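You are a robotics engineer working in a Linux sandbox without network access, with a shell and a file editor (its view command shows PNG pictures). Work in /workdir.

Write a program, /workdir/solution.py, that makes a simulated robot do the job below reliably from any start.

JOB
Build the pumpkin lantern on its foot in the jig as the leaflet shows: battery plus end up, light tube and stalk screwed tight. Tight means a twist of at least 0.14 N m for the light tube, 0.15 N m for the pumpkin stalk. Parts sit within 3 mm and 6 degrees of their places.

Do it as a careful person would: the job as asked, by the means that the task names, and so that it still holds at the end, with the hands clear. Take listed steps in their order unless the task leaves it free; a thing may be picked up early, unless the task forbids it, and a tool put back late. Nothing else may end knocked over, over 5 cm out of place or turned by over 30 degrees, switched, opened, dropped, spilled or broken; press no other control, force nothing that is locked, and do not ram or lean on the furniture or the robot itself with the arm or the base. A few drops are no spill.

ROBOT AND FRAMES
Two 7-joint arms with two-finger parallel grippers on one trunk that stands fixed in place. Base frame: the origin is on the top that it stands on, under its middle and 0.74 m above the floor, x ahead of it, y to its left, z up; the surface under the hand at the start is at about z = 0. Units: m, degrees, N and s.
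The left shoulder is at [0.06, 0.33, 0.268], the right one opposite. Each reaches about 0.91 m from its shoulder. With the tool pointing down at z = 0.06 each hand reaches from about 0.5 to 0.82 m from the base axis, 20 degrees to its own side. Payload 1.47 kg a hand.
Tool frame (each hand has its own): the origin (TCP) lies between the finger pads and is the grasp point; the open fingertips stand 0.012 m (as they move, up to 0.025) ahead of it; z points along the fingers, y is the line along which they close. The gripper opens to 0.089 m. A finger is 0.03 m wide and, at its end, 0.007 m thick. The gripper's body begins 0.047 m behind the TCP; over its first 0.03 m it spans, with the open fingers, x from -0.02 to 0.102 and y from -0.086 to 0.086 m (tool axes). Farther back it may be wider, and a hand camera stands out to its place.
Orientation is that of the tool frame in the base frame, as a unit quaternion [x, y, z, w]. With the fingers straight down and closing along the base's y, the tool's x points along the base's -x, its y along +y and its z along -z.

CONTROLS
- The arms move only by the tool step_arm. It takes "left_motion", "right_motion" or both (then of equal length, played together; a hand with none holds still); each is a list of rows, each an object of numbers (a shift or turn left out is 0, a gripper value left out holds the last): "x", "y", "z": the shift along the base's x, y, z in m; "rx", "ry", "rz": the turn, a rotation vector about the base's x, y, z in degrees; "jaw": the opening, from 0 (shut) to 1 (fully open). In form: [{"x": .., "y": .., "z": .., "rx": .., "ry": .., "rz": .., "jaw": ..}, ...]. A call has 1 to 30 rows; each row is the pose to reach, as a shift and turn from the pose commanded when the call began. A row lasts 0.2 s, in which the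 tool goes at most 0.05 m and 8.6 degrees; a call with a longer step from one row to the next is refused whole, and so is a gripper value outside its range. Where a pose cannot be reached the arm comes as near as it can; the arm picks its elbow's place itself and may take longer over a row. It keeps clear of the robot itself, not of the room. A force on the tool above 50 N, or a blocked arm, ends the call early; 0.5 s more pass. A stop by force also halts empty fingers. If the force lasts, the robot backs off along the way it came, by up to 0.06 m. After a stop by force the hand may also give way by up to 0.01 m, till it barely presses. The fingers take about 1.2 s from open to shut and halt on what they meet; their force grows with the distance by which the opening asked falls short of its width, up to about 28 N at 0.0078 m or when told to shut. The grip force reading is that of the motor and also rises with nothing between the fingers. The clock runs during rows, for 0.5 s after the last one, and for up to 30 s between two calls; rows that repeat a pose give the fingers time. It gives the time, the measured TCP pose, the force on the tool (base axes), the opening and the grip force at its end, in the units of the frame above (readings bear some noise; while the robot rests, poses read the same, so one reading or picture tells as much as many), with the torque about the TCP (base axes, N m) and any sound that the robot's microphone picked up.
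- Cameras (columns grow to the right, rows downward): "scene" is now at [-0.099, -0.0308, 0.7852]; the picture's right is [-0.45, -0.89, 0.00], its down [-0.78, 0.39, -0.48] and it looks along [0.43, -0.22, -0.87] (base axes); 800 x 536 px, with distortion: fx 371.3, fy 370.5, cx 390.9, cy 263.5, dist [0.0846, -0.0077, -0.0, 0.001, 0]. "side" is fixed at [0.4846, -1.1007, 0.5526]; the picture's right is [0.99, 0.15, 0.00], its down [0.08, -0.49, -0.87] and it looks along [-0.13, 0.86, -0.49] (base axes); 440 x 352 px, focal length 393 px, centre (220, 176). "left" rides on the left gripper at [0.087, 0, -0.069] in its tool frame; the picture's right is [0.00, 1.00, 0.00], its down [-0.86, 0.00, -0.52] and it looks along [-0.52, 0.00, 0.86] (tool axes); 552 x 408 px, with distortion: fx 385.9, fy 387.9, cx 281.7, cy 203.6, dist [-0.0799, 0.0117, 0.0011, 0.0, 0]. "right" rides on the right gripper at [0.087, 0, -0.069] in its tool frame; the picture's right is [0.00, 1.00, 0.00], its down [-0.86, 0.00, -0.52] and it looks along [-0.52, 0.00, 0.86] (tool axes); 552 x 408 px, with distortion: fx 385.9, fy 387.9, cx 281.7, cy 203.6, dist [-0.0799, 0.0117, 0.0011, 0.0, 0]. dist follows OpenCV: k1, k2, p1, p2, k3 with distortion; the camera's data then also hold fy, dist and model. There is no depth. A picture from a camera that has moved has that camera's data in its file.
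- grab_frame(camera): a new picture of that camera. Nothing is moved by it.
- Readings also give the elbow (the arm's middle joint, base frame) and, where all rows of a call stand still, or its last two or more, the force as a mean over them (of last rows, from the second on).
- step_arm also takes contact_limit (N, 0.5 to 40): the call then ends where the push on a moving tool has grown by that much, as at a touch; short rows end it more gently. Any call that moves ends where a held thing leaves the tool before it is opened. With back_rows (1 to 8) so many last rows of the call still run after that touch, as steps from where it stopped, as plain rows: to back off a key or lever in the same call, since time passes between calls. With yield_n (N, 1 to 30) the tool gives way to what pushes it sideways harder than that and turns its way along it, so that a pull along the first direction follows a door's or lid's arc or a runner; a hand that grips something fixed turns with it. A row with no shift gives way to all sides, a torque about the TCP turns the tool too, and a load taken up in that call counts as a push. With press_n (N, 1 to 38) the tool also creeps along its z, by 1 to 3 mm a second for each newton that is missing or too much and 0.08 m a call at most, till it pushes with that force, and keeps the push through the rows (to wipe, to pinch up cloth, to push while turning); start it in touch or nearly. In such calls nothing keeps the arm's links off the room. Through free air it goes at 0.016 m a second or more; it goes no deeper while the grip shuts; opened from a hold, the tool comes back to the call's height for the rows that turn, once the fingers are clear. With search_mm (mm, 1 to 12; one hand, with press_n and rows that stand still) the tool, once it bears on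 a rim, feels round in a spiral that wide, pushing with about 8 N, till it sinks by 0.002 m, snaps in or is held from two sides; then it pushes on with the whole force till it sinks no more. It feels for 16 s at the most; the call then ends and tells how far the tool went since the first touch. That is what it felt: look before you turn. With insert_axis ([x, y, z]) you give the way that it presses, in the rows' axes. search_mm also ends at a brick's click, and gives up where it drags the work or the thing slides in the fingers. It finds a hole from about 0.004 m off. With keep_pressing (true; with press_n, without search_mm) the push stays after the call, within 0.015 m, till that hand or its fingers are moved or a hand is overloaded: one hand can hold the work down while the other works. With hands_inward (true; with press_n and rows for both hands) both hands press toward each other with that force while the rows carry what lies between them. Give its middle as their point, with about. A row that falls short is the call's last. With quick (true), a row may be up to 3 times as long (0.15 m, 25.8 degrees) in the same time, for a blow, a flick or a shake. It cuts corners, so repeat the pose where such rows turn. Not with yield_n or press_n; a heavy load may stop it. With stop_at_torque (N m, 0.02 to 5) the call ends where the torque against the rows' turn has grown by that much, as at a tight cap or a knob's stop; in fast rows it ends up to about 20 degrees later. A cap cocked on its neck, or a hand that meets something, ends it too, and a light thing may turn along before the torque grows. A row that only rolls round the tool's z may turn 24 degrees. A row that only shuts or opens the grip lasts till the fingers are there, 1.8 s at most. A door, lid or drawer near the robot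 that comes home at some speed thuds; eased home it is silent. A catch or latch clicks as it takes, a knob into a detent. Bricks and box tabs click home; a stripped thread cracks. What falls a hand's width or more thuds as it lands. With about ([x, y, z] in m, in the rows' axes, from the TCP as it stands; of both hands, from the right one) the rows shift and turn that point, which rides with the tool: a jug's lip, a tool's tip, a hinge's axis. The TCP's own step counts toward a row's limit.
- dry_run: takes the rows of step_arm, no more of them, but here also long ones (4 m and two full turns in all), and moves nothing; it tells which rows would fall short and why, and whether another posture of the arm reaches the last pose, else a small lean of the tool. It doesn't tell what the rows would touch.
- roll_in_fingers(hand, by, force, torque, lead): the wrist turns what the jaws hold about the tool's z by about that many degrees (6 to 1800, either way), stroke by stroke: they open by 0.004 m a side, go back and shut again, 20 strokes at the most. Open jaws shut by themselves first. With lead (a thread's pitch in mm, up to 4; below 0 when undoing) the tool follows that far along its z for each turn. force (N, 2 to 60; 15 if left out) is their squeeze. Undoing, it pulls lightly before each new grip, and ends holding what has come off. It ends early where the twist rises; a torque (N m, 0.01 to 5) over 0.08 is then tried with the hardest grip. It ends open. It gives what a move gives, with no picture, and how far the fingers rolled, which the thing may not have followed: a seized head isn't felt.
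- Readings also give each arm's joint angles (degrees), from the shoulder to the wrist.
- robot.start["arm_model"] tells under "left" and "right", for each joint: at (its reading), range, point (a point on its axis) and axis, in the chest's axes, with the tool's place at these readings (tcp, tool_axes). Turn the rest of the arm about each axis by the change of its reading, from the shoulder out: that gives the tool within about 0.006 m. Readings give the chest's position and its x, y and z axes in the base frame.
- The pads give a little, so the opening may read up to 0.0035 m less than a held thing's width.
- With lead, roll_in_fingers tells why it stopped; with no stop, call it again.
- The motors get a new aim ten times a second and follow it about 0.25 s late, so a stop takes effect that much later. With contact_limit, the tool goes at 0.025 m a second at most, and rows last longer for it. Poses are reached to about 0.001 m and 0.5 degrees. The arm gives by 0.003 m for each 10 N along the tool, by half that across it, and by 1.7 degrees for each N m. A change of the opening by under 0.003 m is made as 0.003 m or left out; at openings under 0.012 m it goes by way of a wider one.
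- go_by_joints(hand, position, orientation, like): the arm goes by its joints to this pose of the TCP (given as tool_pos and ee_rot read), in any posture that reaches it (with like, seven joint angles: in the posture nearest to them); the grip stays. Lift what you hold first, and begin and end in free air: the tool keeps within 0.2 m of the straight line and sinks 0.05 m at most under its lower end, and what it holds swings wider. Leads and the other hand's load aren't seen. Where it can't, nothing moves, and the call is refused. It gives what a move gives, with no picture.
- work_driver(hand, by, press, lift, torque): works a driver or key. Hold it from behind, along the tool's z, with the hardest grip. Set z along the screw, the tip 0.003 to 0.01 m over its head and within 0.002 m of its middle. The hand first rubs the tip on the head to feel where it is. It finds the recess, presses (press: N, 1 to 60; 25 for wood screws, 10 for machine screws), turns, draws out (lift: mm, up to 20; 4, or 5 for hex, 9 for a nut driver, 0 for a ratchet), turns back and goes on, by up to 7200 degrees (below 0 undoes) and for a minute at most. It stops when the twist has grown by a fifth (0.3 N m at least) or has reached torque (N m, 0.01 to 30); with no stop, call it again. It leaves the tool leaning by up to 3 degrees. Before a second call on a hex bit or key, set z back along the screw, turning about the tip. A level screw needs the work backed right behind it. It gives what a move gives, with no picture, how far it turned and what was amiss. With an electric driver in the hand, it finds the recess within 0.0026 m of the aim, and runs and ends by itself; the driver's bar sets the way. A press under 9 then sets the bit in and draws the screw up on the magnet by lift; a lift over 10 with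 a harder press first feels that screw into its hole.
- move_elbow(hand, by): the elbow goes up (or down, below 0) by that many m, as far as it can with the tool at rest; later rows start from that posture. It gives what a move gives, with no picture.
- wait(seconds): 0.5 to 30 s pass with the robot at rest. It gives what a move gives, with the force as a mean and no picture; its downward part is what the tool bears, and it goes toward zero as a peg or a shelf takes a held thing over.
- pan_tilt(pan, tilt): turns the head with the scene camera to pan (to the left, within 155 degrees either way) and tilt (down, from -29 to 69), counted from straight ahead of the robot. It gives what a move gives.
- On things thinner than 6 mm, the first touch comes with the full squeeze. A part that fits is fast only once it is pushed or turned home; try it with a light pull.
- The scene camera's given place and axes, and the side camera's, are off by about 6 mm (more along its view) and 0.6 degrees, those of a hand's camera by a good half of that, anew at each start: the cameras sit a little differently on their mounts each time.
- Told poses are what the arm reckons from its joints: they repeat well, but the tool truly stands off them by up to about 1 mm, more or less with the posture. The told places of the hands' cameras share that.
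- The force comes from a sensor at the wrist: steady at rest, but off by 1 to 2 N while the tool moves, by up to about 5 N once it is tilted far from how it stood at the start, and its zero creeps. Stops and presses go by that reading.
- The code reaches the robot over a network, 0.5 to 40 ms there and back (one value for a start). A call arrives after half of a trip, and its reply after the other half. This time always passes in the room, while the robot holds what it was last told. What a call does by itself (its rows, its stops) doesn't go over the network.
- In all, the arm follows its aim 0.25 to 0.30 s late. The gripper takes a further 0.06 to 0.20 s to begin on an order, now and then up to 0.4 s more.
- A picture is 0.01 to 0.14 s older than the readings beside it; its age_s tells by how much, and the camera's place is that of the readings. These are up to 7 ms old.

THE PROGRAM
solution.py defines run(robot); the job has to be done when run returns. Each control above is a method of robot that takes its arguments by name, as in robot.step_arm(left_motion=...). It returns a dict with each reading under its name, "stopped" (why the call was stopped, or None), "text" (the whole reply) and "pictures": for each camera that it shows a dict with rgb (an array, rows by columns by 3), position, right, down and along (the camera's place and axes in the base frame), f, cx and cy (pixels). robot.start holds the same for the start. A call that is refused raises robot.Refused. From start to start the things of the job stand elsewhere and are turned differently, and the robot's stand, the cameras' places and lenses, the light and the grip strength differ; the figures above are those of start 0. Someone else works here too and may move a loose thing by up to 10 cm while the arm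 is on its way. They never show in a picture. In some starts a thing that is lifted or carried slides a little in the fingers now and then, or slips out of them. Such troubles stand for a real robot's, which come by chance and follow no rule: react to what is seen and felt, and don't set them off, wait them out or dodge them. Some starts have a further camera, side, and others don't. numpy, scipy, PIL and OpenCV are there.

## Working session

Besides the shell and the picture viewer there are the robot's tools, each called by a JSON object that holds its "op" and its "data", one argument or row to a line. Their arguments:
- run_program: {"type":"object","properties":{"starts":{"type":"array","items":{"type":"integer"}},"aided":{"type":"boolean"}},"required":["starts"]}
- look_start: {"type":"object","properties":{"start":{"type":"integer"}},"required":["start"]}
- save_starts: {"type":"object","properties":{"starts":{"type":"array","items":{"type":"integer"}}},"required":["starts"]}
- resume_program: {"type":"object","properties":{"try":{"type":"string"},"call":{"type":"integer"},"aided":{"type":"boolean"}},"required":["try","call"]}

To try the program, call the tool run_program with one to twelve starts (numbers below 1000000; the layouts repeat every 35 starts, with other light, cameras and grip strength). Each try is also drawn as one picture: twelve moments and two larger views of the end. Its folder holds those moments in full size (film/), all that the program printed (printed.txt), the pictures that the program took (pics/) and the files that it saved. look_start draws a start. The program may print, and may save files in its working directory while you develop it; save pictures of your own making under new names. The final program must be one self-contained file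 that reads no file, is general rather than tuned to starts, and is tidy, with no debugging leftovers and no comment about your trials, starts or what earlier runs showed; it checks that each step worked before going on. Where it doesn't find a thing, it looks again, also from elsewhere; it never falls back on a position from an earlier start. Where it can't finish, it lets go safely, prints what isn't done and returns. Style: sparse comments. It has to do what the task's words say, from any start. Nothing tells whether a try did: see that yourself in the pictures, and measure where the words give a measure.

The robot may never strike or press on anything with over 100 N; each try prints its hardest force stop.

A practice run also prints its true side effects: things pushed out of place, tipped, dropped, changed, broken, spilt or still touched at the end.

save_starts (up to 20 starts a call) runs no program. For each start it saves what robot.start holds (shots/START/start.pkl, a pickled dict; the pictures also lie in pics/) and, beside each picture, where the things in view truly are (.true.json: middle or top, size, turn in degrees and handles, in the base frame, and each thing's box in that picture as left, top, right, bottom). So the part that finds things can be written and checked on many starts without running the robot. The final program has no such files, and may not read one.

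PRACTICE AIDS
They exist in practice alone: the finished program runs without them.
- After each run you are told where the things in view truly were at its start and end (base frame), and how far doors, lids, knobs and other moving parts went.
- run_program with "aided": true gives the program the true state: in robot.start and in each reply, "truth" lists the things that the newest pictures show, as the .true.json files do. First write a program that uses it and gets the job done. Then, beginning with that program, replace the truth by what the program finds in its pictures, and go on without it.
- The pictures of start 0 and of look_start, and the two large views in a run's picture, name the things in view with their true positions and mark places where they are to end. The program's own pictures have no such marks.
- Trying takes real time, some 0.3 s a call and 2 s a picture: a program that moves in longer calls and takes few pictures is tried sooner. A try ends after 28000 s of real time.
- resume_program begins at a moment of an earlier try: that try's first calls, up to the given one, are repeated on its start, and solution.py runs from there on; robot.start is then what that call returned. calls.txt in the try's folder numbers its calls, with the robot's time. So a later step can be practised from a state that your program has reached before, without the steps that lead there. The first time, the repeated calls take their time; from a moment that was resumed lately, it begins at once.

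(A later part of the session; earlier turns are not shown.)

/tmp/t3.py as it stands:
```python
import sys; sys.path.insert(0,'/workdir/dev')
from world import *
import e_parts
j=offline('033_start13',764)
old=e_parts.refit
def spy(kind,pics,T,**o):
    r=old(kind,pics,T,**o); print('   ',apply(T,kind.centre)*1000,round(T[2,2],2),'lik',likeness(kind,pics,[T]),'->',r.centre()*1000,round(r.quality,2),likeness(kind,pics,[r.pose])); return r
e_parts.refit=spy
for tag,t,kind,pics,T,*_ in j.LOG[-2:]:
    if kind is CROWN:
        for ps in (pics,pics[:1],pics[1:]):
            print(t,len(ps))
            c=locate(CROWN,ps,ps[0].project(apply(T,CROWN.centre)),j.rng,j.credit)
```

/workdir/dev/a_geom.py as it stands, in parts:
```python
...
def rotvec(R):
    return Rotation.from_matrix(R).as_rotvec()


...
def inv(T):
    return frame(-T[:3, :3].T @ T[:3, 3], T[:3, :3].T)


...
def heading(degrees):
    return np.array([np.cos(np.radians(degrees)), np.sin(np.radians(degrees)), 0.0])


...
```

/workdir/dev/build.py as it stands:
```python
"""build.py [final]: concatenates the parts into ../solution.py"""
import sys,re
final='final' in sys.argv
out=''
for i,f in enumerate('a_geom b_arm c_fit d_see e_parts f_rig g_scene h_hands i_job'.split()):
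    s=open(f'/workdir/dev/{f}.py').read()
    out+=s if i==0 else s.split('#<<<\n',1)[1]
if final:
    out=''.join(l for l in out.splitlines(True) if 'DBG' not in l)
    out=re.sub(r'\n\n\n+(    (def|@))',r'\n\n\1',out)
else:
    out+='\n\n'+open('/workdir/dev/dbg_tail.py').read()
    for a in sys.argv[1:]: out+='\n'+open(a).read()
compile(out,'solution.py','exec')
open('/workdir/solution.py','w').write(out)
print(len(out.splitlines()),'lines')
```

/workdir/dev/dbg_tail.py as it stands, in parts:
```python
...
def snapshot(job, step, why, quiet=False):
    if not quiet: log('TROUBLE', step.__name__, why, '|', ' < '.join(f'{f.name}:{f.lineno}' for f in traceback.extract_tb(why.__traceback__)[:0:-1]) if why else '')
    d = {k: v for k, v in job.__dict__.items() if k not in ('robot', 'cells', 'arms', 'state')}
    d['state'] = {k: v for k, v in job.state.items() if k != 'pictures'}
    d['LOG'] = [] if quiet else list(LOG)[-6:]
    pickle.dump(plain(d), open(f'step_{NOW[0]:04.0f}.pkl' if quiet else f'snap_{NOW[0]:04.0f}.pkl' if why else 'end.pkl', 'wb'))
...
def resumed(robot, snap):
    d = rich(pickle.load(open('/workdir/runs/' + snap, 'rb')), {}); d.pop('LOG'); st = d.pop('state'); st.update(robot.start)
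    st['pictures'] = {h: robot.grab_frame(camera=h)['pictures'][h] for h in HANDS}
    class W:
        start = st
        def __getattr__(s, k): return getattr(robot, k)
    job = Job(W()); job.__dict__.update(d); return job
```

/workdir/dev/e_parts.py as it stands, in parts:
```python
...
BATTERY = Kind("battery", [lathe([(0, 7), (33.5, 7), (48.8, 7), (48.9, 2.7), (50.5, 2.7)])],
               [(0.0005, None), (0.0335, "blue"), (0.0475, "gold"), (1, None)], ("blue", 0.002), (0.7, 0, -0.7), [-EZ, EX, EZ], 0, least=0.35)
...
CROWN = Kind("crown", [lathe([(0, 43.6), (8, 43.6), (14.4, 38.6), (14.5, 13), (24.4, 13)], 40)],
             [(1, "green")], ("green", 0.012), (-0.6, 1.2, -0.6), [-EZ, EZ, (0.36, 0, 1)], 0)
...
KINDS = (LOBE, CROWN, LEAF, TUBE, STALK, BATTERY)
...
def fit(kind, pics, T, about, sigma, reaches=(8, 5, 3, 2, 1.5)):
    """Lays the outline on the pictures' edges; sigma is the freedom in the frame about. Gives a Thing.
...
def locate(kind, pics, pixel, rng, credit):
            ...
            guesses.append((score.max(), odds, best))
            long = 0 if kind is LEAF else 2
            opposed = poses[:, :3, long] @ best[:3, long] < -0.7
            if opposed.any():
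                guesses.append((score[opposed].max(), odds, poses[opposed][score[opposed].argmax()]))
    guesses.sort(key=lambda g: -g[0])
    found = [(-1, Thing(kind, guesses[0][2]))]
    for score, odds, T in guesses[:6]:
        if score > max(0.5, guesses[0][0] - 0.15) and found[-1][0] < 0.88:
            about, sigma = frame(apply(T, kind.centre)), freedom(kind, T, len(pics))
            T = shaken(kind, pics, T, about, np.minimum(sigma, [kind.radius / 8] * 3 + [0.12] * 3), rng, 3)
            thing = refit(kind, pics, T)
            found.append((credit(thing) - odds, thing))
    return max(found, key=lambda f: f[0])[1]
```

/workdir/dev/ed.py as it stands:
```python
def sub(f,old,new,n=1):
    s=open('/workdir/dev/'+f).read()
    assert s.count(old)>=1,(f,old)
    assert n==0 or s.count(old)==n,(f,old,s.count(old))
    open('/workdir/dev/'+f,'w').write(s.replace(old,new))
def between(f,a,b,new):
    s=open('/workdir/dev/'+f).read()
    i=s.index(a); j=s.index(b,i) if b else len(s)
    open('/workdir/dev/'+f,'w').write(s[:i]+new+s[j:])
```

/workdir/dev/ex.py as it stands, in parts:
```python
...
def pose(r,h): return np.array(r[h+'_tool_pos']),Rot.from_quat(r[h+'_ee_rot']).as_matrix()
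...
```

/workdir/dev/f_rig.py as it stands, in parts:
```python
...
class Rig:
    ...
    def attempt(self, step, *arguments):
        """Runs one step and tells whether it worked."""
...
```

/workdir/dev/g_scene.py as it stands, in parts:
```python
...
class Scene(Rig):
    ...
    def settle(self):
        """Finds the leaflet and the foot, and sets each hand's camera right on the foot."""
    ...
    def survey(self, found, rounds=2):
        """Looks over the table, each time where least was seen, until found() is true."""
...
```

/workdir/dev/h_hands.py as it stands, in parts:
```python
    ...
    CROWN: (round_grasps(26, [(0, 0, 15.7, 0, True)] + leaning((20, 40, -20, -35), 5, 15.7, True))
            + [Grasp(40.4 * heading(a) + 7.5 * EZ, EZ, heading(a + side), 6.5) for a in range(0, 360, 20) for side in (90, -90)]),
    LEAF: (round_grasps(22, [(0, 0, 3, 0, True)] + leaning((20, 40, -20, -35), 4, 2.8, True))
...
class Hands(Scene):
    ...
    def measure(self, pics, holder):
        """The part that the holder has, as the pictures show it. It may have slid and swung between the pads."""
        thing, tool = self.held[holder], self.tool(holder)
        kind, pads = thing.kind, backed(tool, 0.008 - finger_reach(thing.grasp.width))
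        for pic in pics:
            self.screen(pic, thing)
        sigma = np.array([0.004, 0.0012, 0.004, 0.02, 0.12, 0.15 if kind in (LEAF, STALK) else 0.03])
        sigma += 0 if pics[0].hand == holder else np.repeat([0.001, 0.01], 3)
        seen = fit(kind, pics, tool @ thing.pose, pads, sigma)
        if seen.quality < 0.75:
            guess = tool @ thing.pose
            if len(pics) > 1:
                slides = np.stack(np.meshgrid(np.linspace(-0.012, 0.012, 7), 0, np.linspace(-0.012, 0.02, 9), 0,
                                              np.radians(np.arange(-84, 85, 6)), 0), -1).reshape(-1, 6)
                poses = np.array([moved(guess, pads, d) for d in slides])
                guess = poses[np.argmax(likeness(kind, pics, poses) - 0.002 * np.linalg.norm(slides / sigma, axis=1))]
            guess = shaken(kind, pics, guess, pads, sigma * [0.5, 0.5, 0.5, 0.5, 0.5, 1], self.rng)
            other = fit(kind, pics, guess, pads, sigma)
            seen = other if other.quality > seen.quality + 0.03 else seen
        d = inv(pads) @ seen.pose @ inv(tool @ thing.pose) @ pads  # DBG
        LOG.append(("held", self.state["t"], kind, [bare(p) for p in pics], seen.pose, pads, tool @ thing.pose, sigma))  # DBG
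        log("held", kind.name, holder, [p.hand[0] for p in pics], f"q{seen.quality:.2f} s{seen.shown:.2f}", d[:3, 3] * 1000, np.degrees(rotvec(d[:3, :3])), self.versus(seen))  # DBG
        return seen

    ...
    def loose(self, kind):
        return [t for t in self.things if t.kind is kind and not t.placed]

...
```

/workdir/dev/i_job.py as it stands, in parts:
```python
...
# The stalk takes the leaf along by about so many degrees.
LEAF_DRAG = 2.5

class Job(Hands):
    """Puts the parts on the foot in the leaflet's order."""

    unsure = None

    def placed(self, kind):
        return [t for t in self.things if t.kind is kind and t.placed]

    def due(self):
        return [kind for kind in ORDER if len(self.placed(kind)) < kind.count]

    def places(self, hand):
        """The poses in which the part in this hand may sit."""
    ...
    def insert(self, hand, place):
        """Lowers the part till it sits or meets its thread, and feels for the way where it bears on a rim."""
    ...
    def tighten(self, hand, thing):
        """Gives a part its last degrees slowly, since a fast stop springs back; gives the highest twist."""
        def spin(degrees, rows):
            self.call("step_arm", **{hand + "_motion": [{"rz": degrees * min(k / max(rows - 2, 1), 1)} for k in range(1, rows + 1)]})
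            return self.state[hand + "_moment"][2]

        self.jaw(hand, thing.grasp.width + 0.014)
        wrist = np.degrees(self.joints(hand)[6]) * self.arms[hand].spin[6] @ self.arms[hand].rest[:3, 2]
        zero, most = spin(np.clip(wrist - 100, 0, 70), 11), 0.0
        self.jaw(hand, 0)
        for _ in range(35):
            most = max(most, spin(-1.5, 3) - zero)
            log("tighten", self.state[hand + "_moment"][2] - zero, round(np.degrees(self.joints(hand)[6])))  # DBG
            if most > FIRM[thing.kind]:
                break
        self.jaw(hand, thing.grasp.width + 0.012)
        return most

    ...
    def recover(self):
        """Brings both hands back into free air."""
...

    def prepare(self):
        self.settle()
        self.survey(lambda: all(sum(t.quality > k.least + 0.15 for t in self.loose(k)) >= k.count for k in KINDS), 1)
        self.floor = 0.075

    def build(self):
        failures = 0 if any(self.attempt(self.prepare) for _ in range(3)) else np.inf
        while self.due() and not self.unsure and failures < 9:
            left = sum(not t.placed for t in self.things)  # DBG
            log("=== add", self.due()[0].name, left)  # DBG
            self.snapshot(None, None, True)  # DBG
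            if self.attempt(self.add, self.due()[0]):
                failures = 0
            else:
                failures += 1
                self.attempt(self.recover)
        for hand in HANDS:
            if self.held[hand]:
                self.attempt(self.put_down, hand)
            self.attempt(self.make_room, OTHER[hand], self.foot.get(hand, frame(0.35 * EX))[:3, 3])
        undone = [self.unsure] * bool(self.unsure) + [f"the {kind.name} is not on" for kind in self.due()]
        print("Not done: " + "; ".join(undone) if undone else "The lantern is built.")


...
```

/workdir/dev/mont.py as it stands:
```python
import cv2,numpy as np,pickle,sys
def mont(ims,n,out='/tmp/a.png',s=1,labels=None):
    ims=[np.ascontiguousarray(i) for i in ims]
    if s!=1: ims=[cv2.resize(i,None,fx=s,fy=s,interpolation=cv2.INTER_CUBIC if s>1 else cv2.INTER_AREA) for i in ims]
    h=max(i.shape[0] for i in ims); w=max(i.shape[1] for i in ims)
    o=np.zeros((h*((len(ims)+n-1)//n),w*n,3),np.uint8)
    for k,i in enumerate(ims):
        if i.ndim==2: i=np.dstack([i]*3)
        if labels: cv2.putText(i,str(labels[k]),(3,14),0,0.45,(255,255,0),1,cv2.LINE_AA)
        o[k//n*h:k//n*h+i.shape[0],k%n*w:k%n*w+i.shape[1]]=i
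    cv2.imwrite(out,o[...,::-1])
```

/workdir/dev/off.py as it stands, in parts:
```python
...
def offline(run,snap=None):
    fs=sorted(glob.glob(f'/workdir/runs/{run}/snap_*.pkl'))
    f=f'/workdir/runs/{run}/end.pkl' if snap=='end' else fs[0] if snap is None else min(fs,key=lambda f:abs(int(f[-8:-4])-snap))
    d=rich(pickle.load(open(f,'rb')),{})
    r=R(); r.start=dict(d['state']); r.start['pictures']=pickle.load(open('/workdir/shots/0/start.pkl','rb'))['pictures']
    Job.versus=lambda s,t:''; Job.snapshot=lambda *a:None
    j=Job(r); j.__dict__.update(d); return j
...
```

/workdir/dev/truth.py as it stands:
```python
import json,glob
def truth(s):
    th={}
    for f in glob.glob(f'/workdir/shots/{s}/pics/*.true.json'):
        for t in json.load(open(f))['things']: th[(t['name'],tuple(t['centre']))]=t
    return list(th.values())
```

```bash
cd /workdir/dev; cat t_det.py; cat > /tmp/e.py <<'E'
import sys; sys.path.insert(0,'/workdir/dev')
from ed import *
sub('e_parts.py','''        if score > max(0.5, guesses[0][0] - 0.15) and found[-1][0] < 0.88:
''','''        best = max(f[0] for f in found)
        if score > max(0.5, guesses[0][0] - (0.15 if best > 0.7 else 0.3)) and best < 0.88:
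''')
E
python3 /tmp/e.py; python3 /tmp/t3.py; time python3 t_det.py 1 2 8 10 12 14 20 25 2>&1 | tail -40
```

```text
from data import *
NAME={'battery':BATTERY,'pumpkin lobe':LOBE,'light tube':TUBE,'pumpkin crown':CROWN,'pumpkin leaf':LEAF,'pumpkin stalk':STALK}
def mid(t):
    V=t.kind.shape.vertices; return apply(t.pose,(V.min(0)+V.max(0))/2)
class R: pass
for s in map(int,sys.argv[1:]):
    P,L,F=load(s); r=R(); r.start=pickle.load(open(f'/workdir/shots/{s}/start.pkl','rb'))
    sc=Scene(r); sc.set_leaflet((L[0,3],L[1,3],bearing(L[:3,0]))); sc.foot=F
    t0=time.time()
    for p in P: sc.observe([p])
    print(s,'time',round(time.time()-t0,1),len(P),'wood',len(sc.solids['wood']))
    rest=list(sc.things); o=''
    for t in truth(s):
        if t['name'] not in NAME: continue
        c=[u for u in rest if u.kind is NAME[t['name']] and np.linalg.norm(mid(u)-t['centre'])<0.03]
        if not c: o+=f" MISS {t['name']}{t['centre']};"; continue
        u=min(c,key=lambda u:np.linalg.norm(mid(u)-t['centre'])); rest.remove(u)
        o+=f" {u.kind.name[:4]} {np.linalg.norm(mid(u)-t['centre'])*1000:.0f}mm q{u.quality:.2f} t{angle(u.pose[:3,2],EZ):.0f}/{t['tilt']}"+(f" x{angle(u.pose[:3,0],-EZ):.0f}" if u.kind is LOBE else '')+';'
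    print(o); print('  extra',[(u.kind.name,mid(u),round(u.quality,2)) for u in rest])
735.3 2
    [424.24 -39.51   8.68] 1.0 lik [0.98] -> [428.28 -45.07  23.66] 0.77 [0.97]
    [428.27 -43.46  21.03] 1.0 lik [0.98] -> [428.27 -45.07  23.73] 0.76 [0.97]
    [426.24 -44.5   11.42] -0.94 lik [0.96] -> [428.48 -45.67  16.21] 0.15 [0.92]
    [425.08 -43.62   8.15] -1.0 lik [0.92] -> [428.32 -45.19  16.46] 0.83 [0.82]
735.3 1
    [418.74 -45.44   7.66] 1.0 lik [1.] -> [418.35 -48.37   7.84] 0.26 [0.99]
    [425.77 -44.68  16.91] -0.94 lik [0.95] -> [427.72 -44.62  17.42] 0.18 [0.93]
    [426.2  -44.87  11.78] -1.0 lik [0.97] -> [428.5  -45.23  16.5 ] 0.88 [0.83]
735.3 1
    [432.86 -37.56   7.66] 1.0 lik [0.99] -> [433.36 -39.72   7.81] 0.15 [0.99]
    [428.65 -42.99  17.34] -0.94 lik [0.91] -> [427.4  -45.38  16.72] 0.16 [0.9]
    [429.19 -42.75  12.59] -1.0 lik [0.93] -> [430.05 -42.86  13.31] 0.45 [0.91]
757.6 2
    [419.15 -43.74   6.81] 1.0 lik [0.99] -> [428.59 -44.77  24.06] 0.85 [0.99]
    [427.9  -44.65  21.25] 1.0 lik [0.99] -> [428.59 -44.77  24.07] 0.85 [0.99]
    [426.66 -44.86  11.23] -0.94 lik [0.98] -> [428.69 -45.01  17.29] 0.24 [0.95]
    [425.52 -45.19   8.7 ] -1.0 lik [0.95] -> [428.47 -44.95  16.59] 0.86 [0.83]
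757.6 1
    [421.53 -48.88   7.52] 1.0 lik [1.] -> [424.63 -46.65   7.54] 0.19 [1.]
    [426.1  -45.71  17.27] -0.94 lik [0.95] -> [428.22 -44.8   17.24] 0.19 [0.94]
    [426.96 -45.9   12.25] -1.0 lik [0.97] -> [428.73 -44.8   16.64] 0.9 [0.83]
757.6 1
    [421.56 -40.56   7.94] 1.0 lik [1.] -> [422.24 -37.28   8.  ] 0.39 [1.]
    [427.18 -44.6   15.75] -0.94 lik [0.97] -> [427.5  -44.53  15.48] 0.29 [0.97]
    [427.1  -44.24  12.7 ] -1.0 lik [0.94] -> [428.5  -45.03  16.7 ] 0.9 [0.82]
1 time 9.1 8 wood 2380
 batt 3mm q0.66 t0/0; lobe 1mm q0.95 t101/79 x11; lobe 4mm q0.92 t97/86 x7; lobe 1mm q0.97 t101/79 x11; lobe 1mm q0.97 t101/79 x11; lobe 1mm q0.96 t102/79 x12; lobe 2mm q0.94 t100/79 x10; crow 2mm q0.97 t0/0; leaf 2mm q0.93 t0/0; ligh 1mm q0.91 t90/90; stal 1mm q0.89 t0/0;
  extra []
2 time 10.0 9 wood 2654
 batt 4mm q0.73 t0/0; lobe 2mm q0.96 t101/79 x11; lobe 6mm q0.92 t101/101 x11; lobe 2mm q0.95 t100/79 x10; lobe 2mm q0.96 t100/79 x10; lobe 2mm q0.86 t94/86 x4; lobe 3mm q0.80 t100/79 x10; crow 4mm q0.98 t0/0; leaf 0mm q0.97 t0/0; ligh 3mm q0.96 t90/90; stal 3mm q0.89 t0/0;
  extra []
8 time 5.0 7 wood 1980
 batt 8mm q0.69 t0/0; lobe 7mm q0.95 t101/79 x11; lobe 9mm q0.97 t100/79 x10; lobe 8mm q0.96 t100/79 x10; lobe 1mm q0.98 t101/79 x11; lobe 19mm q0.65 t100/90 x10; lobe 2mm q0.98 t101/79 x11; crow 8mm q0.99 t0/0; leaf 1mm q0.95 t0/0; ligh 7mm q0.88 t90/90; stal 2mm q0.93 t0/0;
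  extra [('light tube', array([0.74, 0.76, 0.02]), np.float64(0.5))]
10 time 8.9 8 wood 2730
 batt 2mm q0.87 t0/0; lobe 2mm q0.98 t101/79 x11; lobe 2mm q0.98 t101/79 x11; lobe 3mm q0.77 t101/79 x11; lobe 1mm q0.92 t101/101 x11; lobe 1mm q0.97 t101/79 x11; lobe 6mm q0.52 t101/101 x11; crow 2mm q0.97 t0/0; leaf 2mm q0.95 t0/0; ligh 2mm q0.91 t90/90; stal 3mm q0.93 t0/0;
  extra []
12 time 6.5 7 wood 2674
 batt 3mm q0.98 t0/0; lobe 2mm q0.94 t101/79 x11; lobe 2mm q0.97 t101/79 x11; lobe 2mm q0.95 t102/79 x12; lobe 2mm q0.88 t102/79 x12; lobe 1mm q0.93 t101/79 x11; lobe 22mm q0.77 t101/101 x11; crow 2mm q0.98 t0/0; leaf 1mm q0.96 t0/0; ligh 1mm q0.91 t0/0; stal 3mm q0.85 t0/0;
  extra []
14 time 8.6 9 wood 2650
 batt 2mm q0.78 t0/0; lobe 3mm q0.96 t102/79 x12; lobe 4mm q0.92 t101/79 x11; lobe 3mm q0.93 t100/79 x10; lobe 3mm q0.97 t101/79 x11; lobe 3mm q0.97 t101/79 x11; lobe 1mm q0.98 t101/79 x11; crow 3mm q0.97 t0/0; leaf 4mm q0.97 t0/0; ligh 1mm q0.94 t90/90; stal 3mm q0.91 t0/0;
  extra []
20 time 6.2 8 wood 2644
 batt 2mm q0.68 t0/0; lobe 2mm q0.95 t100/79 x10; lobe 2mm q0.91 t89/90 x127; lobe 1mm q0.95 t101/79 x11; lobe 2mm q0.98 t101/79 x11; lobe 2mm q0.96 t101/79 x11; lobe 2mm q0.96 t101/79 x11; crow 1mm q0.99 t0/0; leaf 2mm q0.98 t0/0; ligh 2mm q0.91 t90/90; stal 2mm q0.75 t0/0;
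  extra []
25 time 9.9 8 wood 2652
 batt 3mm q0.85 t0/0; lobe 3mm q0.93 t101/79 x11; lobe 2mm q0.93 t101/79 x11; lobe 2mm q0.95 t101/79 x11; lobe 2mm q0.93 t102/79 x12; lobe 2mm q0.92 t90/90 x127; lobe 3mm q0.97 t100/101 x10; crow 4mm q0.98 t0/0; leaf 2mm q0.95 t0/0; ligh 0mm q0.89 t90/90; stal 3mm q0.95 t0/0;
  extra []
real	1m5.343s
user	1m5.484s
sys	0m0.836s
```

```bash
cd /workdir/runs; for r in 033_start7 033_start12 033_start9 033_start14 033_start26 033_start13; do grep -E "tighten|proud" $r/log.txt | awk '{if($2=="tighten") printf "%.2f ", $3; else print "|", $0}'; done; grep -h "Hardest\|hardest" 033_start*/log.txt | cut -c1-200 | head -30
```

```text
0.01 0.02 0.08 0.24 0.22 0.54 | [317] proud -0.19242404023006587 True
0.08 0.18 0.24 | [990] proud -0.3417451555296769 True
0.02 0.01 0.14 0.50 | [236] proud -0.12734116555909725 True
0.10 0.16 0.20 0.19 0.19 0.25 | [894] proud -0.3764338857056293 True
0.02 0.20 0.48 | [277] proud -0.13150251731630647 True
0.04 0.05 0.29 | [994] proud -0.7953520267867387 True
0.04 0.05 0.46 | [252] proud 0.4613211451720556 True
0.04 0.05 0.21 0.20 0.21 0.23 | [881] proud -0.33118453089375777 True
0.00 0.00 0.21 0.47 | [286] proud -0.08565158294657205 True
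0.08 0.22 0.36 | [939] proud -0.583999629666182 True
0.00 0.04 0.25 0.23 0.25 0.57 | [312] proud 0.510452774475395 True
```

```bash
cd /workdir/dev; cat > /tmp/e.py <<'E'
import sys; sys.path.insert(0,'/workdir/dev')
from ed import *
sub('i_job.py','for _ in range(35):\n            most = max(most, spin(-1.5, 3) - zero)','for _ in range(80):\n            most = max(most, spin(-0.6, 3) - zero)')
sub('i_job.py','LEAF_DRAG = 2.5','LEAF_DRAG = 4.5')
sub('i_job.py','''        failures = 0 if any(self.attempt(self.prepare) for _ in range(3)) else np.inf
''','''        failures = 0 if any(self.attempt(self.prepare) or not self.attempt(self.recover) for _ in range(3)) else np.inf
''') if 0 else None
between('i_job.py','    def prepare(self):','        while self.due()','''    def prepare(self):
        self.recover()
        self.settle()
        self.survey(lambda: all(sum(t.quality > k.least + 0.15 for t in self.loose(k)) >= k.count for k in KINDS), 1)
        self.floor = 0.075

    def build(self):
        failures = 0 if any(self.attempt(self.prepare) for _ in range(3)) else np.inf
''')
sub('dbg_tail.py',"job = Job(W()); job.__dict__.update(d); return job","job = Job(W()); job.__dict__.update(d); return job\ndef finish(job):\n    job.prepare = lambda: None; job.build(); snapshot(job, run, None)")
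E
python3 /tmp/e.py; ls ../runs/033_start13/step_07* ../runs/033_start34/step_*; grep -n " 70[5-8]\.\| t=70[5-8]" ../runs/033_start13/calls.txt | cut -c1-150; head -3 ../runs/033_start34/calls.txt | cut -c1-200;  grep -n "13[5-8]\.[0-9]" ../runs/033_start34/calls.txt | cut -c1-150
```

```text
../runs/033_start13/step_0707.pkl
../runs/033_start13/step_0743.pkl
../runs/033_start13/step_0765.pkl
../runs/033_start13/step_0788.pkl
../runs/033_start34/step_0077.pkl
../runs/033_start34/step_0112.pkl
../runs/033_start34/step_0137.pkl
../runs/033_start34/step_0172.pkl
../runs/033_start34/step_0223.pkl
../runs/033_start34/step_0238.pkl
../runs/033_start34/step_0248.pkl
../runs/033_start34/step_0262.pkl
../runs/033_start34/step_0268.pkl
400:400 706.7 s go_by_joints
401:401 708.9 s go_by_joints
1 3.7 s go_by_joints
2 5.5 s go_by_joints
3 6.5 s wait
94:94 136.4 s step_arm
95:95 137.4 s step_arm
```

```bash
cd /workdir/dev; cat > /tmp/e.py <<'E'
import sys; sys.path.insert(0,'/workdir/dev')
from ed import *
sub('i_job.py','''        self.recover()
        self.settle()''','''        self.settle()''')
sub('i_job.py','''        self.floor = 0.075

    def build(self):
        failures = 0 if any(self.attempt(self.prepare) for _ in range(3)) else np.inf
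''','''        self.floor, self.ready = 0.075, True

    def build(self):
        failures = 0
''')
sub('i_job.py','''            if self.attempt(self.add, self.due()[0]):''','''            if self.attempt(self.add, self.due()[0]) if self.ready else self.attempt(self.prepare):''')
sub('i_job.py','''    unsure = None
''','''    ready, unsure = False, None
''')
sub('dbg_tail.py',"job.prepare = lambda: None; job.build()","job.ready = True; job.build()")
E
python3 /tmp/e.py; cat > /tmp/r.py <<'E'
def run(robot):
    job = resumed(robot,'033_start13/step_0707.pkl'); job.attempt(job.add, CROWN) or job.attempt(job.recover) and job.attempt(job.add, CROWN); snapshot(job, run, None)
E
python3 build.py /tmp/r.py
```

```text
2292 lines
```

{"op": "resume_program", "data": {
  "try": "033_start13",
  "call": 400,
  "aided": true
}}

```text
start 13: the program ran to its end; ended at 778 s after 44 calls; force stops 0; side effects: pk crown is still touched; picture: runs/034_start13/film.png
truly, at the start (base frame, m): battery middle [0.286, 0.168, 0.025], turned 159.0 degrees; pumpkin lobe middle [0.136, -0.127, 0.019], turned -130.0 degrees; pumpkin lobe middle [0.436, 0.193, 0.019], turned -134.0 degrees; pumpkin lobe middle [0.265, 0.336, 0.019], turned -125.0 degrees; pumpkin lobe middle [0.222, -0.355, 0.019], turned -55.0 degrees; pumpkin lobe middle [0.368, -0.21, 0.019], turned 52.0 degrees; pumpkin lobe middle [0.305, -0.348, 0.019], turned 141.0 degrees; pumpkin crown middle [0.478, 0.306, 0.012], turned -16.0 degrees; pumpkin leaf middle [0.379, -0.43, 0.004], turned 178.0 degrees; light tube middle [0.573, -0.462, 0.016], turned -21.0 degrees; pumpkin stalk middle [0.463, -0.127, 0.016], turned 99.0 degrees; lantern leaflet middle [0.631, -0.03, 0.133],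 turned -93.0 degrees; lantern foot middle [0.33, -0.1, 0.016], turned -90.0 degrees
truly, at the end (base frame, m): battery middle [0.33, -0.1, 0.029], turned 178.0 degrees; pumpkin lobe middle [0.37, -0.125, 0.06], turned -32.0 degrees; pumpkin lobe middle [0.328, -0.147, 0.06], turned -92.0 degrees; pumpkin lobe middle [0.288, -0.122, 0.06], turned -152.0 degrees; pumpkin lobe middle [0.332, -0.053, 0.06], turned 88.0 degrees; pumpkin lobe middle [0.372, -0.078, 0.06], turned 28.0 degrees; pumpkin lobe middle [0.29, -0.075, 0.06], turned 148.0 degrees; pumpkin crown middle [0.434, 0.25, 0.199], turned -174.0 degrees; pumpkin leaf middle [0.379, -0.43, 0.004], turned 178.0 degrees; light tube middle [0.33, -0.1, 0.085], turned 117.0 degrees; pumpkin stalk middle [0.463, -0.127, 0.016], turned 99.0 degrees; lantern leaflet middle [0.631, -0.03, 0.133], turned -93.0 degrees; lantern foot middle [0.33, -0.1, 0.016], turned -92.0 degrees
add: the crown is not seen in the right hand
add: the crown is not seen in the right hand
```

```bash
cd /workdir/dev; cut -c1-220 ../runs/034_start13/log.txt; python3 off.py 034_start13 778 4 >/dev/null
```

```text
[724] pick crown right q0.81 d0.4 a0.0 tilt0 w0.0065 False [ 0.43 -0.05  0.02] [15. 15.] | err [ 1.44 -0.16 -0.03] tilt 180/180
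[729] grip right 0.0084 27.4
[749] held crown right ['l', 'r'] q0.47 s0.87 [-0.77  0.57  0.68] [ 2.58  0.66 -0.11] | err [ 1.99 -1.24 -0.5 ] tilt 89/90
[753] held crown right ['l', 'r'] q0.29 s0.86 [-0.53  0.5   0.89] [ 1.14 -0.32  0.25] | err [ 2.15 -1.99 -0.67] tilt 90/90
[753] TROUBLE add the crown is not seen in the right hand | hand_over:1818 < fetch:1975 < add:2184
[778] held crown right ['l', 'r'] q0.38 s0.86 [-0.46 -0.06  2.4 ] [ 2.04 -2.38  0.12] | err [ 2.76 -2.4  -0.37] tilt 92/91
[778] TROUBLE add the crown is not seen in the right hand | hand_over:1818 < fetch:1975 < add:2184
[778] TROUBLE run None | 
```

View /tmp/a.png

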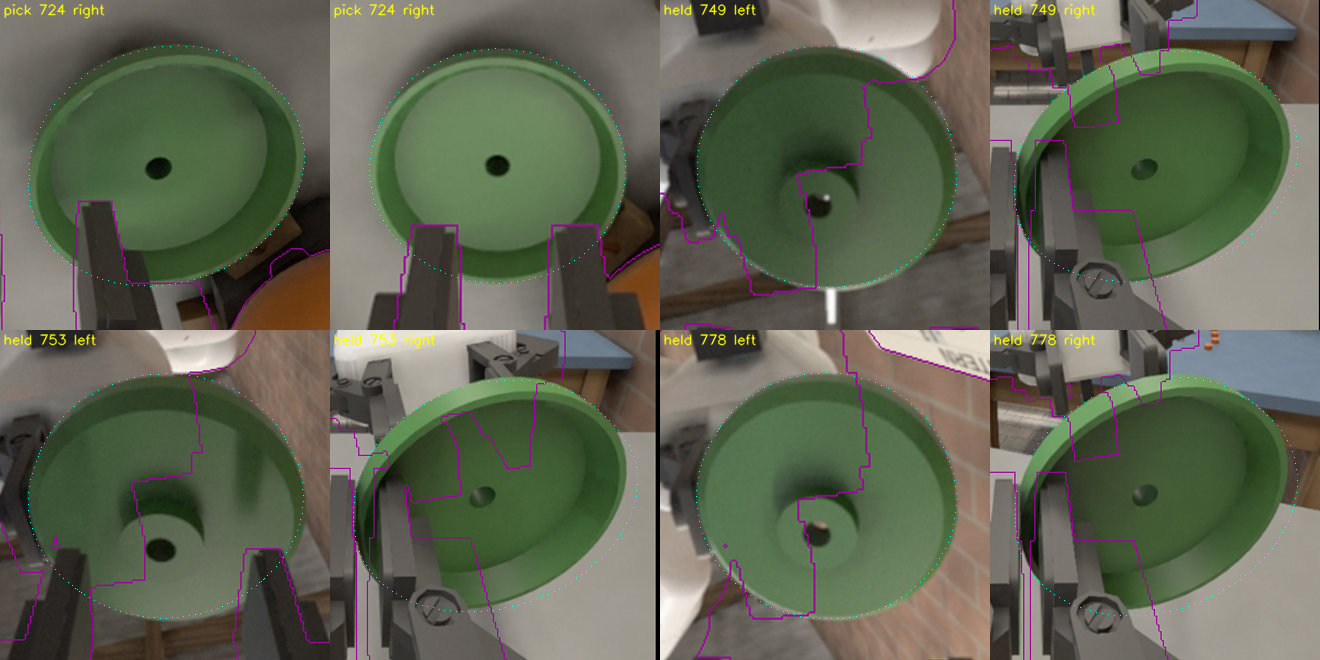

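```bash
cd /workdir/dev; cat > /tmp/t3.py <<'E'
import sys; sys.path.insert(0,'/workdir/dev')
from world import *
j=offline('034_start13',778)
for tag,t,kind,pics,T,pads,guess,sigma in j.LOG:
    if tag=='held':
        guess=[l for l in j.LOG if l[0]=='held'][0][6] if 0 else guess
        for sg in (sigma, sigma+[0,0.002,0,0.1,0,0], sigma+[0,0.002,0,0.1,0,0.1]):
            for reaches in ((8,5,3,2,1.5),(12,12,8,8,5,3,2,1.5)):
                s=fit(kind,pics,guess,pads,sg,reaches); d=inv(pads)@s.pose@inv(guess)@pads
                print(t,round(s.quality,2),d[:3,3]*1000,np.degrees(rotvec(d[:3,:3])))
E
python3 /tmp/t3.py
```

```text
749.0 0.47 [-0.77  0.57  0.68] [ 2.58  0.66 -0.11]
749.0 0.47 [-1.59  1.17  2.83] [ 2.03  1.8  -0.12]
749.0 0.78 [-0.25  0.72 -1.12] [ 6.82 -0.97  0.33]
749.0 0.78 [-0.22  0.72 -1.11] [ 6.81 -0.96  0.37]
749.0 0.78 [ 0.12  0.72 -1.17] [ 6.78 -1.06  0.79]
749.0 0.78 [ 0.01  0.72 -1.16] [ 6.82 -0.99  0.65]
753.1 0.29 [-0.53  0.5   0.89] [ 1.14 -0.32  0.25]
753.1 0.28 [-1.37  0.61  2.9 ] [0.47 2.02 0.45]
753.1 0.62 [-0.53  1.06 -1.47] [ 6.9  -0.83  0.38]
753.1 0.61 [-0.48  1.05 -1.49] [ 6.93 -0.86  0.42]
753.1 0.61 [-0.13  1.06 -1.45] [ 6.93 -0.88  0.96]
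753.1 0.62 [-0.71  1.04 -1.54] [ 6.96 -0.8   0.03]
777.7 0.38 [-0.46 -0.06  2.4 ] [ 2.04 -2.38  0.12]
777.7 0.41 [-1.21 -0.01  4.18] [ 2.39 -0.12  0.01]
777.7 0.87 [-1.02  0.56  0.61] [ 7.86 -1.46  0.08]
777.7 0.85 [-1.08  0.57  0.59] [ 7.87 -1.47  0.01]
777.7 0.88 [-1.    0.56  0.59] [ 7.87 -1.46  0.11]
777.7 0.85 [-1.2   0.57  0.61] [ 7.85 -1.46 -0.16]
```

```bash
cd /workdir/dev; cat > /tmp/e.py <<'E'
import sys; sys.path.insert(0,'/workdir/dev')
from ed import *
sub('h_hands.py','''            guess = tool @ thing.pose
            if len(pics) > 1:''','''            guess = tool @ thing.pose
            if not thing.grasp.final:
                sigma[3] = 0.12
                seen = max(seen, fit(kind, pics, guess, pads, sigma), key=lambda t: t.quality)
            if len(pics) > 1:''')
sub('h_hands.py','heading(a + side), 6.5)','heading(a + side), 7.5)')
E
python3 /tmp/e.py; python3 build.py /tmp/r.py
```

```text
2295 lines
```

{"op": "resume_program", "data": {
  "try": "033_start13",
  "call": 400,
  "aided": true
}}

```text
start 13: the program ran to its end; ended at 808 s after 74 calls; force stops 0; side effects: none; picture: runs/035_start13/film.png
truly, at the start (base frame, m): battery middle [0.286, 0.168, 0.025], turned 159.0 degrees; pumpkin lobe middle [0.136, -0.127, 0.019], turned -130.0 degrees; pumpkin lobe middle [0.436, 0.193, 0.019], turned -134.0 degrees; pumpkin lobe middle [0.265, 0.336, 0.019], turned -125.0 degrees; pumpkin lobe middle [0.222, -0.355, 0.019], turned -55.0 degrees; pumpkin lobe middle [0.368, -0.21, 0.019], turned 52.0 degrees; pumpkin lobe middle [0.305, -0.348, 0.019], turned 141.0 degrees; pumpkin crown middle [0.478, 0.306, 0.012], turned -16.0 degrees; pumpkin leaf middle [0.379, -0.43, 0.004], turned 178.0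 degrees; light tube middle [0.573, -0.462, 0.016], turned -21.0 degrees; pumpkin stalk middle [0.463, -0.127, 0.016], turned 99.0 degrees; lantern leaflet middle [0.631, -0.03, 0.133], turned -93.0 degrees; lantern foot middle [0.33, -0.1, 0.016], turned -90.0 degrees
truly, at the end (base frame, m): pumpkin lobe middle [0.369, -0.125, 0.06], turned -32.0 degrees; pumpkin lobe middle [0.328, -0.146, 0.06], turned -92.0 degrees; pumpkin lobe middle [0.289, -0.122, 0.06], turned -152.0 degrees; pumpkin lobe middle [0.332, -0.054, 0.06], turned 88.0 degrees; pumpkin lobe middle [0.371, -0.078, 0.06], turned 28.0 degrees; pumpkin lobe middle [0.291, -0.076, 0.06], turned 148.0 degrees; pumpkin crown middle [0.331, -0.101, 0.119], turned -65.0 degrees; pumpkin leaf middle [0.379, -0.43, 0.004], turned 178.0 degrees; light tube middle [0.33, -0.1, 0.085], turned 117.0 degrees; pumpkin stalk middle [0.463, -0.127, 0.016], turned 99.0 degrees; lantern foot middle [0.33, -0.1, 0.016], turned -92.0 degrees; lantern leaflet middle [0.631, -0.03, 0.133], turned -93.0 degrees
add: no loose crown was found
```

```bash
cd /workdir/dev; cut -c1-220 ../runs/035_start13/log.txt; cat > /tmp/r.py <<'E'
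def run(robot):
    job = resumed(robot,'033_start34/step_0137.pkl')
    for k in range(5):
        if job.attempt(job.add, BATTERY): break
        job.attempt(job.recover)
    snapshot(job, run, None)
E
python3 build.py /tmp/r.py
```

```text
[769] TROUBLE add no loose crown was found | fetch:1973 < add:2187
[784] pick crown left q0.87 d0.3 a0.0 tilt20 w0.026 True [0.28 0.18 0.01] [ 4.75 15.  ] | err [ 1.15 -1.38  0.02] tilt 0/0
[788] grip left 0.0248 27.6
[794] held crown left ['l'] q0.71 s0.86 [-0.16 -0.29 -0.25] [ 0.29 -0.37 -0.05] | err [ 0.09 -0.99  0.27] tilt 1/1
[800] down left [ 0.34  0.36 -0.28] F [-1.  -0.2 -0.5] M [ 0.08 -0.14 -0.01] 0.0248 True []
[808] yaws [(' leaf', 178.0), (' tube', 117.0), (' foot', -92.0)] -92.2
[808] review [('lobe', 0.84), ('lobe', 0.85), ('lobe', 1.0), ('lobe', 0.98), ('lobe', 1.0), ('lobe', 1.0), ('battery', 1.0), ('crown', 0.98)]
[808] TROUBLE run None | 
2299 lines
```

{"op": "resume_program", "data": {
  "try": "033_start34",
  "call": 95,
  "aided": true
}}

```text
start 34: the program ran to its end; ended at 361 s after 140 calls; force stops 0; side effects: none; picture: runs/036_start34/film.png
truly, at the start (base frame, m): battery middle [0.054, 0.073, 0.025], turned 58.0 degrees; pumpkin lobe middle [-0.033, 0.141, 0.019], turned 81.0 degrees; pumpkin lobe middle [0.35, -0.005, 0.019], turned -3.0 degrees; pumpkin lobe middle [0.253, -0.003, 0.019], turned 133.0 degrees; pumpkin lobe middle [0.247, -0.344, 0.019], turned 90.0 degrees; pumpkin lobe middle [0.44, -0.352, 0.019], turned -77.0 degrees; pumpkin lobe middle [0.401, -0.186, 0.019], turned 151.0 degrees; pumpkin crown middle [0.031, -0.175, 0.012], turned -90.0 degrees; pumpkin leaf middle [0.718, -0.151, 0.004], turned 23.0 degrees; light tube middle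 [0.578, -0.437, 0.016], turned -138.0 degrees; pumpkin stalk middle [0.519, -0.272, 0.016], turned 93.0 degrees; lantern leaflet middle [0.517, 0.086, 0.133], turned -45.0 degrees; lantern foot middle [0.304, -0.12, 0.016], turned -45.0 degrees
truly, at the end (base frame, m): battery middle [0.303, -0.121, 0.029], turned -33.0 degrees; pumpkin lobe middle [0.605, -0.209, 0.019], turned -45.0 degrees; pumpkin lobe middle [0.35, -0.005, 0.019], turned -3.0 degrees; pumpkin lobe middle [0.253, -0.003, 0.019], turned 133.0 degrees; pumpkin lobe middle [0.247, -0.344, 0.019], turned 90.0 degrees; pumpkin lobe middle [0.44, -0.352, 0.019], turned -77.0 degrees; pumpkin lobe middle [0.401, -0.186, 0.019], turned 151.0 degrees; pumpkin crown middle [0.031, -0.175, 0.012], turned -90.0 degrees; pumpkin leaf middle [0.718, -0.151, 0.004], turned 23.0 degrees; light tube middle [0.578, -0.437, 0.016], turned -138.0 degrees; pumpkin stalk middle [0.519, -0.272, 0.016], turned 93.0 degrees; lantern foot middle [0.304, -0.121, 0.016], turned -45.0 degrees; lantern leaflet middle [0.517, 0.086, 0.133], turned -45.0 degrees
add: no way was found to grip the battery
add: no way was found to grip the battery
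```

```bash
cd /workdir/dev; cut -c1-220 ../runs/036_start34/log.txt
```

```text
[177] TROUBLE add no way was found to grip the battery | pick:1697 < fetch:1974 < add:2187
[193] pick lobe left q0.91 d1.0 a1.0 tilt23 w0.012 False [-0.03  0.14  0.02] [15. 15.] | err [ 0.9   0.67 -0.77] tilt 101/79
[198] grip left 0.0118 27.9
[212] held lobe left ['l'] q0.86 s0.76 [ 0.27 -0.48 -0.42] [ 0.09 -0.41  0.14] | err [ 0.56  0.39 -0.95] tilt 80/101
[230] TROUBLE add no way was found to grip the battery | pick:1697 < fetch:1974 < add:2187
[248] refused right [-19. -43.  27. 153.  15.  59. 134.] [ 33. -48.  53. 172.  29.  34. 134.]
[249] refused right [  7. -46.  40. 162.  23.  46. 133.] [ 33. -48.  53. 172.  29.  34. 134.]
[250] refused right [ 19. -48.  47. 167.  27.  40. 133.] [ 33. -48.  53. 172.  29.  34. 134.]
[267] pick battery right q0.74 d0.6 a0.3 tilt0 w0.0505 False [0.01 0.08 0.01] [2.1  6.43] | err [-0.   -0.99 -1.66] tilt 90/90
[272] grip right 0.0503 27.5
[276] refused right [  1.  39. 110. 123. -38.  75.  47.] [  1.   2.  85. 125. -20.  90.  56.]
[292] held battery right ['r'] q0.96 s1.00 [ 1.17 -0.28 -0.52] [ 0.6  -0.34 -0.78] | err [ 0.31  0.44 -1.04] tilt 90/89
[309] pick battery right q0.75 d0.6 a0.2 tilt0 w0.014 False [ 0.44 -0.51  0.01] [ 0.64 15.  ] | err [-0.34  0.98 -1.36] tilt 90/90
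[314] grip right 0.0141 27.7
[334] held battery right ['l', 'r'] q0.85 s0.95 [-3.03 -0.38 -0.65] [-0.08 -1.08  0.55] | err [ 0.67 -0.01 -1.47] tilt 21/22
[338] grip left 0.0137 28.2
[338] forces [-0.3  0.6  0.2] [-1.   0.4  0.5]
[348] held battery left ['l'] q0.84 s0.96 [-0.09 -0.4  -0.36] [0.6  0.09 0.02] | err [ 0.73  0.45 -1.88] tilt 1/1
[356] down left [-0.13 -0.51 -1.4 ] F [0.1 0.6 1.1] M [ 0.    0.02 -0.01] 0.0137 True []
[362] yaws [(' leaf', 23.0), (' tube', -138.0), (' foot', -45.0)] -45.1
[362] review [('battery', 0.79)]
[362] TROUBLE run None | 
```

```bash
cd /workdir/runs/035_start13; head -30 calls.txt | tr '\n' ';'; tail -80 calls.txt | tr '\n' ';'; ls pics | grep png | tr '\n' ' '; cat moves.txt | cut -c1-150
```

```text
1 2.2 s go_by_joints;2 3.2 s wait;3 3.2 s grab_frame;4 5.5 s go_by_joints;5 6.5 s wait;6 6.5 s grab_frame;7 12.2 s go_by_joints;8 13.2 s wait;9 13.2 s grab_frame;10 15.8 s go_by_joints;11 16.9 s wait;12 16.9 s grab_frame;13 19.5 s go_by_joints;14 20.5 s wait;15 20.6 s grab_frame;16 24.4 s go_by_joints;17 26.5 s go_by_joints;18 27.6 s wait;19 27.6 s grab_frame;20 28.9 s go_by_joints;21 29.9 s wait;22 30.0 s grab_frame;23 35.5 s go_by_joints;24 36.5 s wait;25 36.6 s grab_frame;26 39.1 s go_by_joints;27 40.2 s wait;28 40.2 s grab_frame;29 42.8 s go_by_joints;30 43.8 s wait;395 697.3 s step_arm;396 698.9 s step_arm;397 700.5 s step_arm;398 702.3 s step_arm;399 704.6 s go_by_joints;400 706.8 s go_by_joints;401 706.8 s grab_frame;402 706.8 s grab_frame;403 709.6 s go_by_joints;404 710.6 s wait;405 710.7 s grab_frame;406 712.8 s go_by_joints;407 713.8 s wait;408 713.9 s grab_frame;409 717.0 s go_by_joints;410 718.0 s wait;411 718.1 s grab_frame;412 720.9 s go_by_joints;413 723.1 s go_by_joints;414 724.1 s wait;415 724.2 s grab_frame;416 725.6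 s go_by_joints;417 727.7 s go_by_joints;418 729.1 s go_by_joints;419 730.2 s wait;420 730.2 s grab_frame;421 733.2 s go_by_joints;422 734.2 s wait;423 734.3 s grab_frame;424 737.7 s go_by_joints;425 738.8 s wait;426 738.8 s grab_frame;427 742.1 s go_by_joints;428 743.1 s wait;429 743.1 s grab_frame;430 746.0 s go_by_joints;431 747.1 s wait;432 747.1 s grab_frame;433 750.2 s go_by_joints;434 752.9 s go_by_joints;435 754.0 s wait;436 754.0 s grab_frame;437 757.2 s go_by_joints;438 758.2 s wait;439 758.3 s grab_frame;440 760.8 s go_by_joints;441 761.8 s wait;442 761.8 s grab_frame;443 764.6 s go_by_joints;444 768.1 s go_by_joints;445 769.1 s wait;446 769.2 s grab_frame;447 771.2 s step_arm;448 772.9 s go_by_joints;449 773.9 s wait;450 774.0 s grab_frame;451 777.3 s go_by_joints;452 778.3 s wait;453 778.4 s grab_frame;454 779.9 s step_arm;455 781.7 s go_by_joints;456 782.8 s step_arm;457 783.8 s wait;458 783.8 s grab_frame;459 784.8 s step_arm;460 786.6 s step_arm;461 788.0 s step_arm;462 789.8 s step_arm;463 792.2 s go_by_joints;464 793.1 s go_by_joints;465 794.2 s wait;466 794.2 s grab_frame;467 795.1 s step_arm;468 796.5 s step_arm;469 800.2 s step_arm;470 801.8 s step_arm;471 803.2 s step_arm;472 806.5 s go_by_joints;473 807.5 s wait;474 807.5 s grab_frame;447_left.png 448_right.png 451_left.png 454_left.png 457_left.png 461_left.png 466_right.png 469_right.png 472_right.png 476_right.png 479_right.png 483_right.png 486_right.png 489_right.png 493_left.png 497_left.png 500_left.png 506_left.png 514_left.png 522_left.png 709.6 go_by_joints left [57, -24, 2, 127, 9, 72, -56] [-39, -22, 0, 128, 0, 74, 64] [59, -24, 0, 127, 8, 71, -55]
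712.8 go_by_joints left [12, -17, -1, 121, 7, 70, -56] [-39, -22, 0, 128, 0, 74, 64] [12, -17, 0, 121, 8, 70, -56]
717.0 go_by_joints left [-61, -35, 2, 131, 17, 104, -141] [-39, -22, 0, 128, 0, 74, 64] [-58, -35, -1, 132, 16, 103, -140]
720.9 go_by_joints left [-31, -35, 22, 128, 33, 96, -121] [-39, -22, 0, 128, 0, 74, 64] [-30, -35, 22, 128, 33, 96, -121]
723.1 go_by_joints left [3, -34, 41, 126, 48, 86, -100] [-39, -22, 0, 128, 0, 74, 64] [0, -36, 43, 125, 49, 88, -101]
725.6 go_by_joints left [-16, -28, 19, 127, 23, 80, -99] [-39, -22, 0, 128, 0, 74, 64] [-18, -28, 21, 127, 24, 80, -100]
727.7 go_by_joints left [-36, -22, -3, 128, -1, 74, -98] [-39, -22, 0, 128, 0, 74, 64] [-40, -22, 0, 128, 0, 74, -100]
729.1 go_by_joints right [-36, -22, -3, 128, -1, 74, -98] [-28, -17, 0, 121, -8, 71, 56] [-28, -17, 0, 121, -8, 71, 56]
733.2 go_by_joints right [-36, -22, -3, 128, -1, 74, -98] [-60, -45, 2, 137, -14, 109, 142] [-59, -45, 1, 137, -14, 109, 143]
737.7 go_by_joints right [-36, -22, -3, 128, -1, 74, -98] [63, -40, -1, 134, -16, 107, 143] [60, -41, 1, 135, -15, 107, 141]
742.1 go_by_joints right [-36, -22, -3, 128, -1, 74, -98] [-8, -13, -1, 127, 5, 74, 35] [-8, -13, 0, 127, 5, 74, 35]
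746.0 go_by_joints right [-36, -22, -3, 128, -1, 74, -98] [-74, -24, -2, 136, 4, 76, 32] [-77, -24, 0, 136, 5, 76, 31]
750.2 go_by_joints right [-36, -22, -3, 128, -1, 74, -98] [-15, -17, -1, 129, 5, 75, 34] [-15, -17, -1, 129, 5, 75, 34]
752.9 go_by_joints right [-36, -22, -3, 128, -1, 74, -98] [43, -9, 2, 123, 6, 74, 36] [45, -9, 0, 123, 6, 74, 36]
757.2 go_by_joints right [-36, -22, -3, 128, -1, 74, -98] [34, 0, 0, 115, 10, 64, 96] [34, 0, 0, 115, 10, 64, 96]
760.8 go_by_joints right [-36, -22, -3, 128, -1, 74, -98] [-36, 27, -1, 76, 7, 83, 43] [-36, 27, 0, 76, 6, 83, 43]
764.6 go_by_joints right [-36, -22, -3, 128, -1, 74, -98] [-47, -22, -2, 128, -1, 74, 44] [-50, -22, 0, 128, 0, 74, 43]
768.1 go_by_joints left [40, -33, 0, 143, -4, 78, -28] [-47, -22, -2, 128, -1, 74, 44] [39, -33, 1, 143, -4, 78, -28]
771.2 step_arm  [40, -33, 0, 143, -4, 78, -28] [-47, -22, -2, 128, -1, 74, 44] []
772.9 go_by_joints left [38, -43, 2, 140, 2, 73, -2] [-47, -22, -2, 128, -1, 74, 44] [39, -43, 2, 141, 1, 73, -1]
777.3 go_by_joints left [31, -33, 2, 163, -2, 48, 43] [-47, -22, -2, 128, -1, 74, 44] [31, -33, 1, 163, -2, 48, 44]
779.9 step_arm  [31, -33, 2, 163, -2, 48, 43] [-47, -22, -2, 128, -1, 74, 44] []
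781.7 go_by_joints left [39, -9, 0, 146, -4, 62, -9] [-47, -22, -2, 128, -1, 74, 44] [39, -9, 0, 146, -4, 62, -9]
782.8 step_arm  [38, -7, 0, 150, -5, 56, -8] [-47, -22, -2, 128, -1, 74, 44] []
784.8 step_arm  [38, -6, 0, 151, -5, 55, -8] [-47, -22, -2, 128, -1, 74, 44] []
786.6 step_arm  [38, -3, 0, 153, -5, 50, -8] [-47, -22, -2, 128, -1, 74, 44] []
788.0 step_arm  [38, -3, 0, 154, -6, 49, -8] [-47, -22, -2, 128, -1, 74, 44] []
789.8 step_arm  [38, -15, 0, 149, -4, 66, -10] [-47, -22, -2, 128, -1, 74, 44] []
792.2 go_by_joints left [65, 17, 0, 86, -15, 91, -46] [-47, -22, -2, 128, -1, 74, 44] [65, 17, 0, 86, -15, 91, -46]
793.1 go_by_joints left [64, 18, 0, 94, -15, 82, -43] [-47, -22, -2, 128, -1, 74, 44] [65, 18, 0, 94, -15, 81, -44]
795.1 step_arm  [64, 18, 0, 94, -14, 81, -44] [-47, -22, -2, 128, -1, 74, 44] []
796.5 step_arm  [64, 19, 0, 96, -15, 78, -44] [-47, -22, -2, 128, -1, 74, 44] []
800.2 step_arm  [63, 22, 1, 101, -16, 71, -41] [-47, -22, -2, 128, -1, 74, 44] []
801.8 step_arm  [64, 22, 1, 100, -16, 72, -41] [-47, -22, -2, 128, -1, 74, 44] []
803.2 step_arm  [63, 19, 2, 96, -15, 79, -42] [-47, -22, -2, 128, -1, 74, 44] []
806.5 go_by_joints left [55, 12, 1, 101, 5, 76, -153] [-47, -22, -2, 128, -1, 74, 44] [56, 12, 0, 101, 5, 77, -153]
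```

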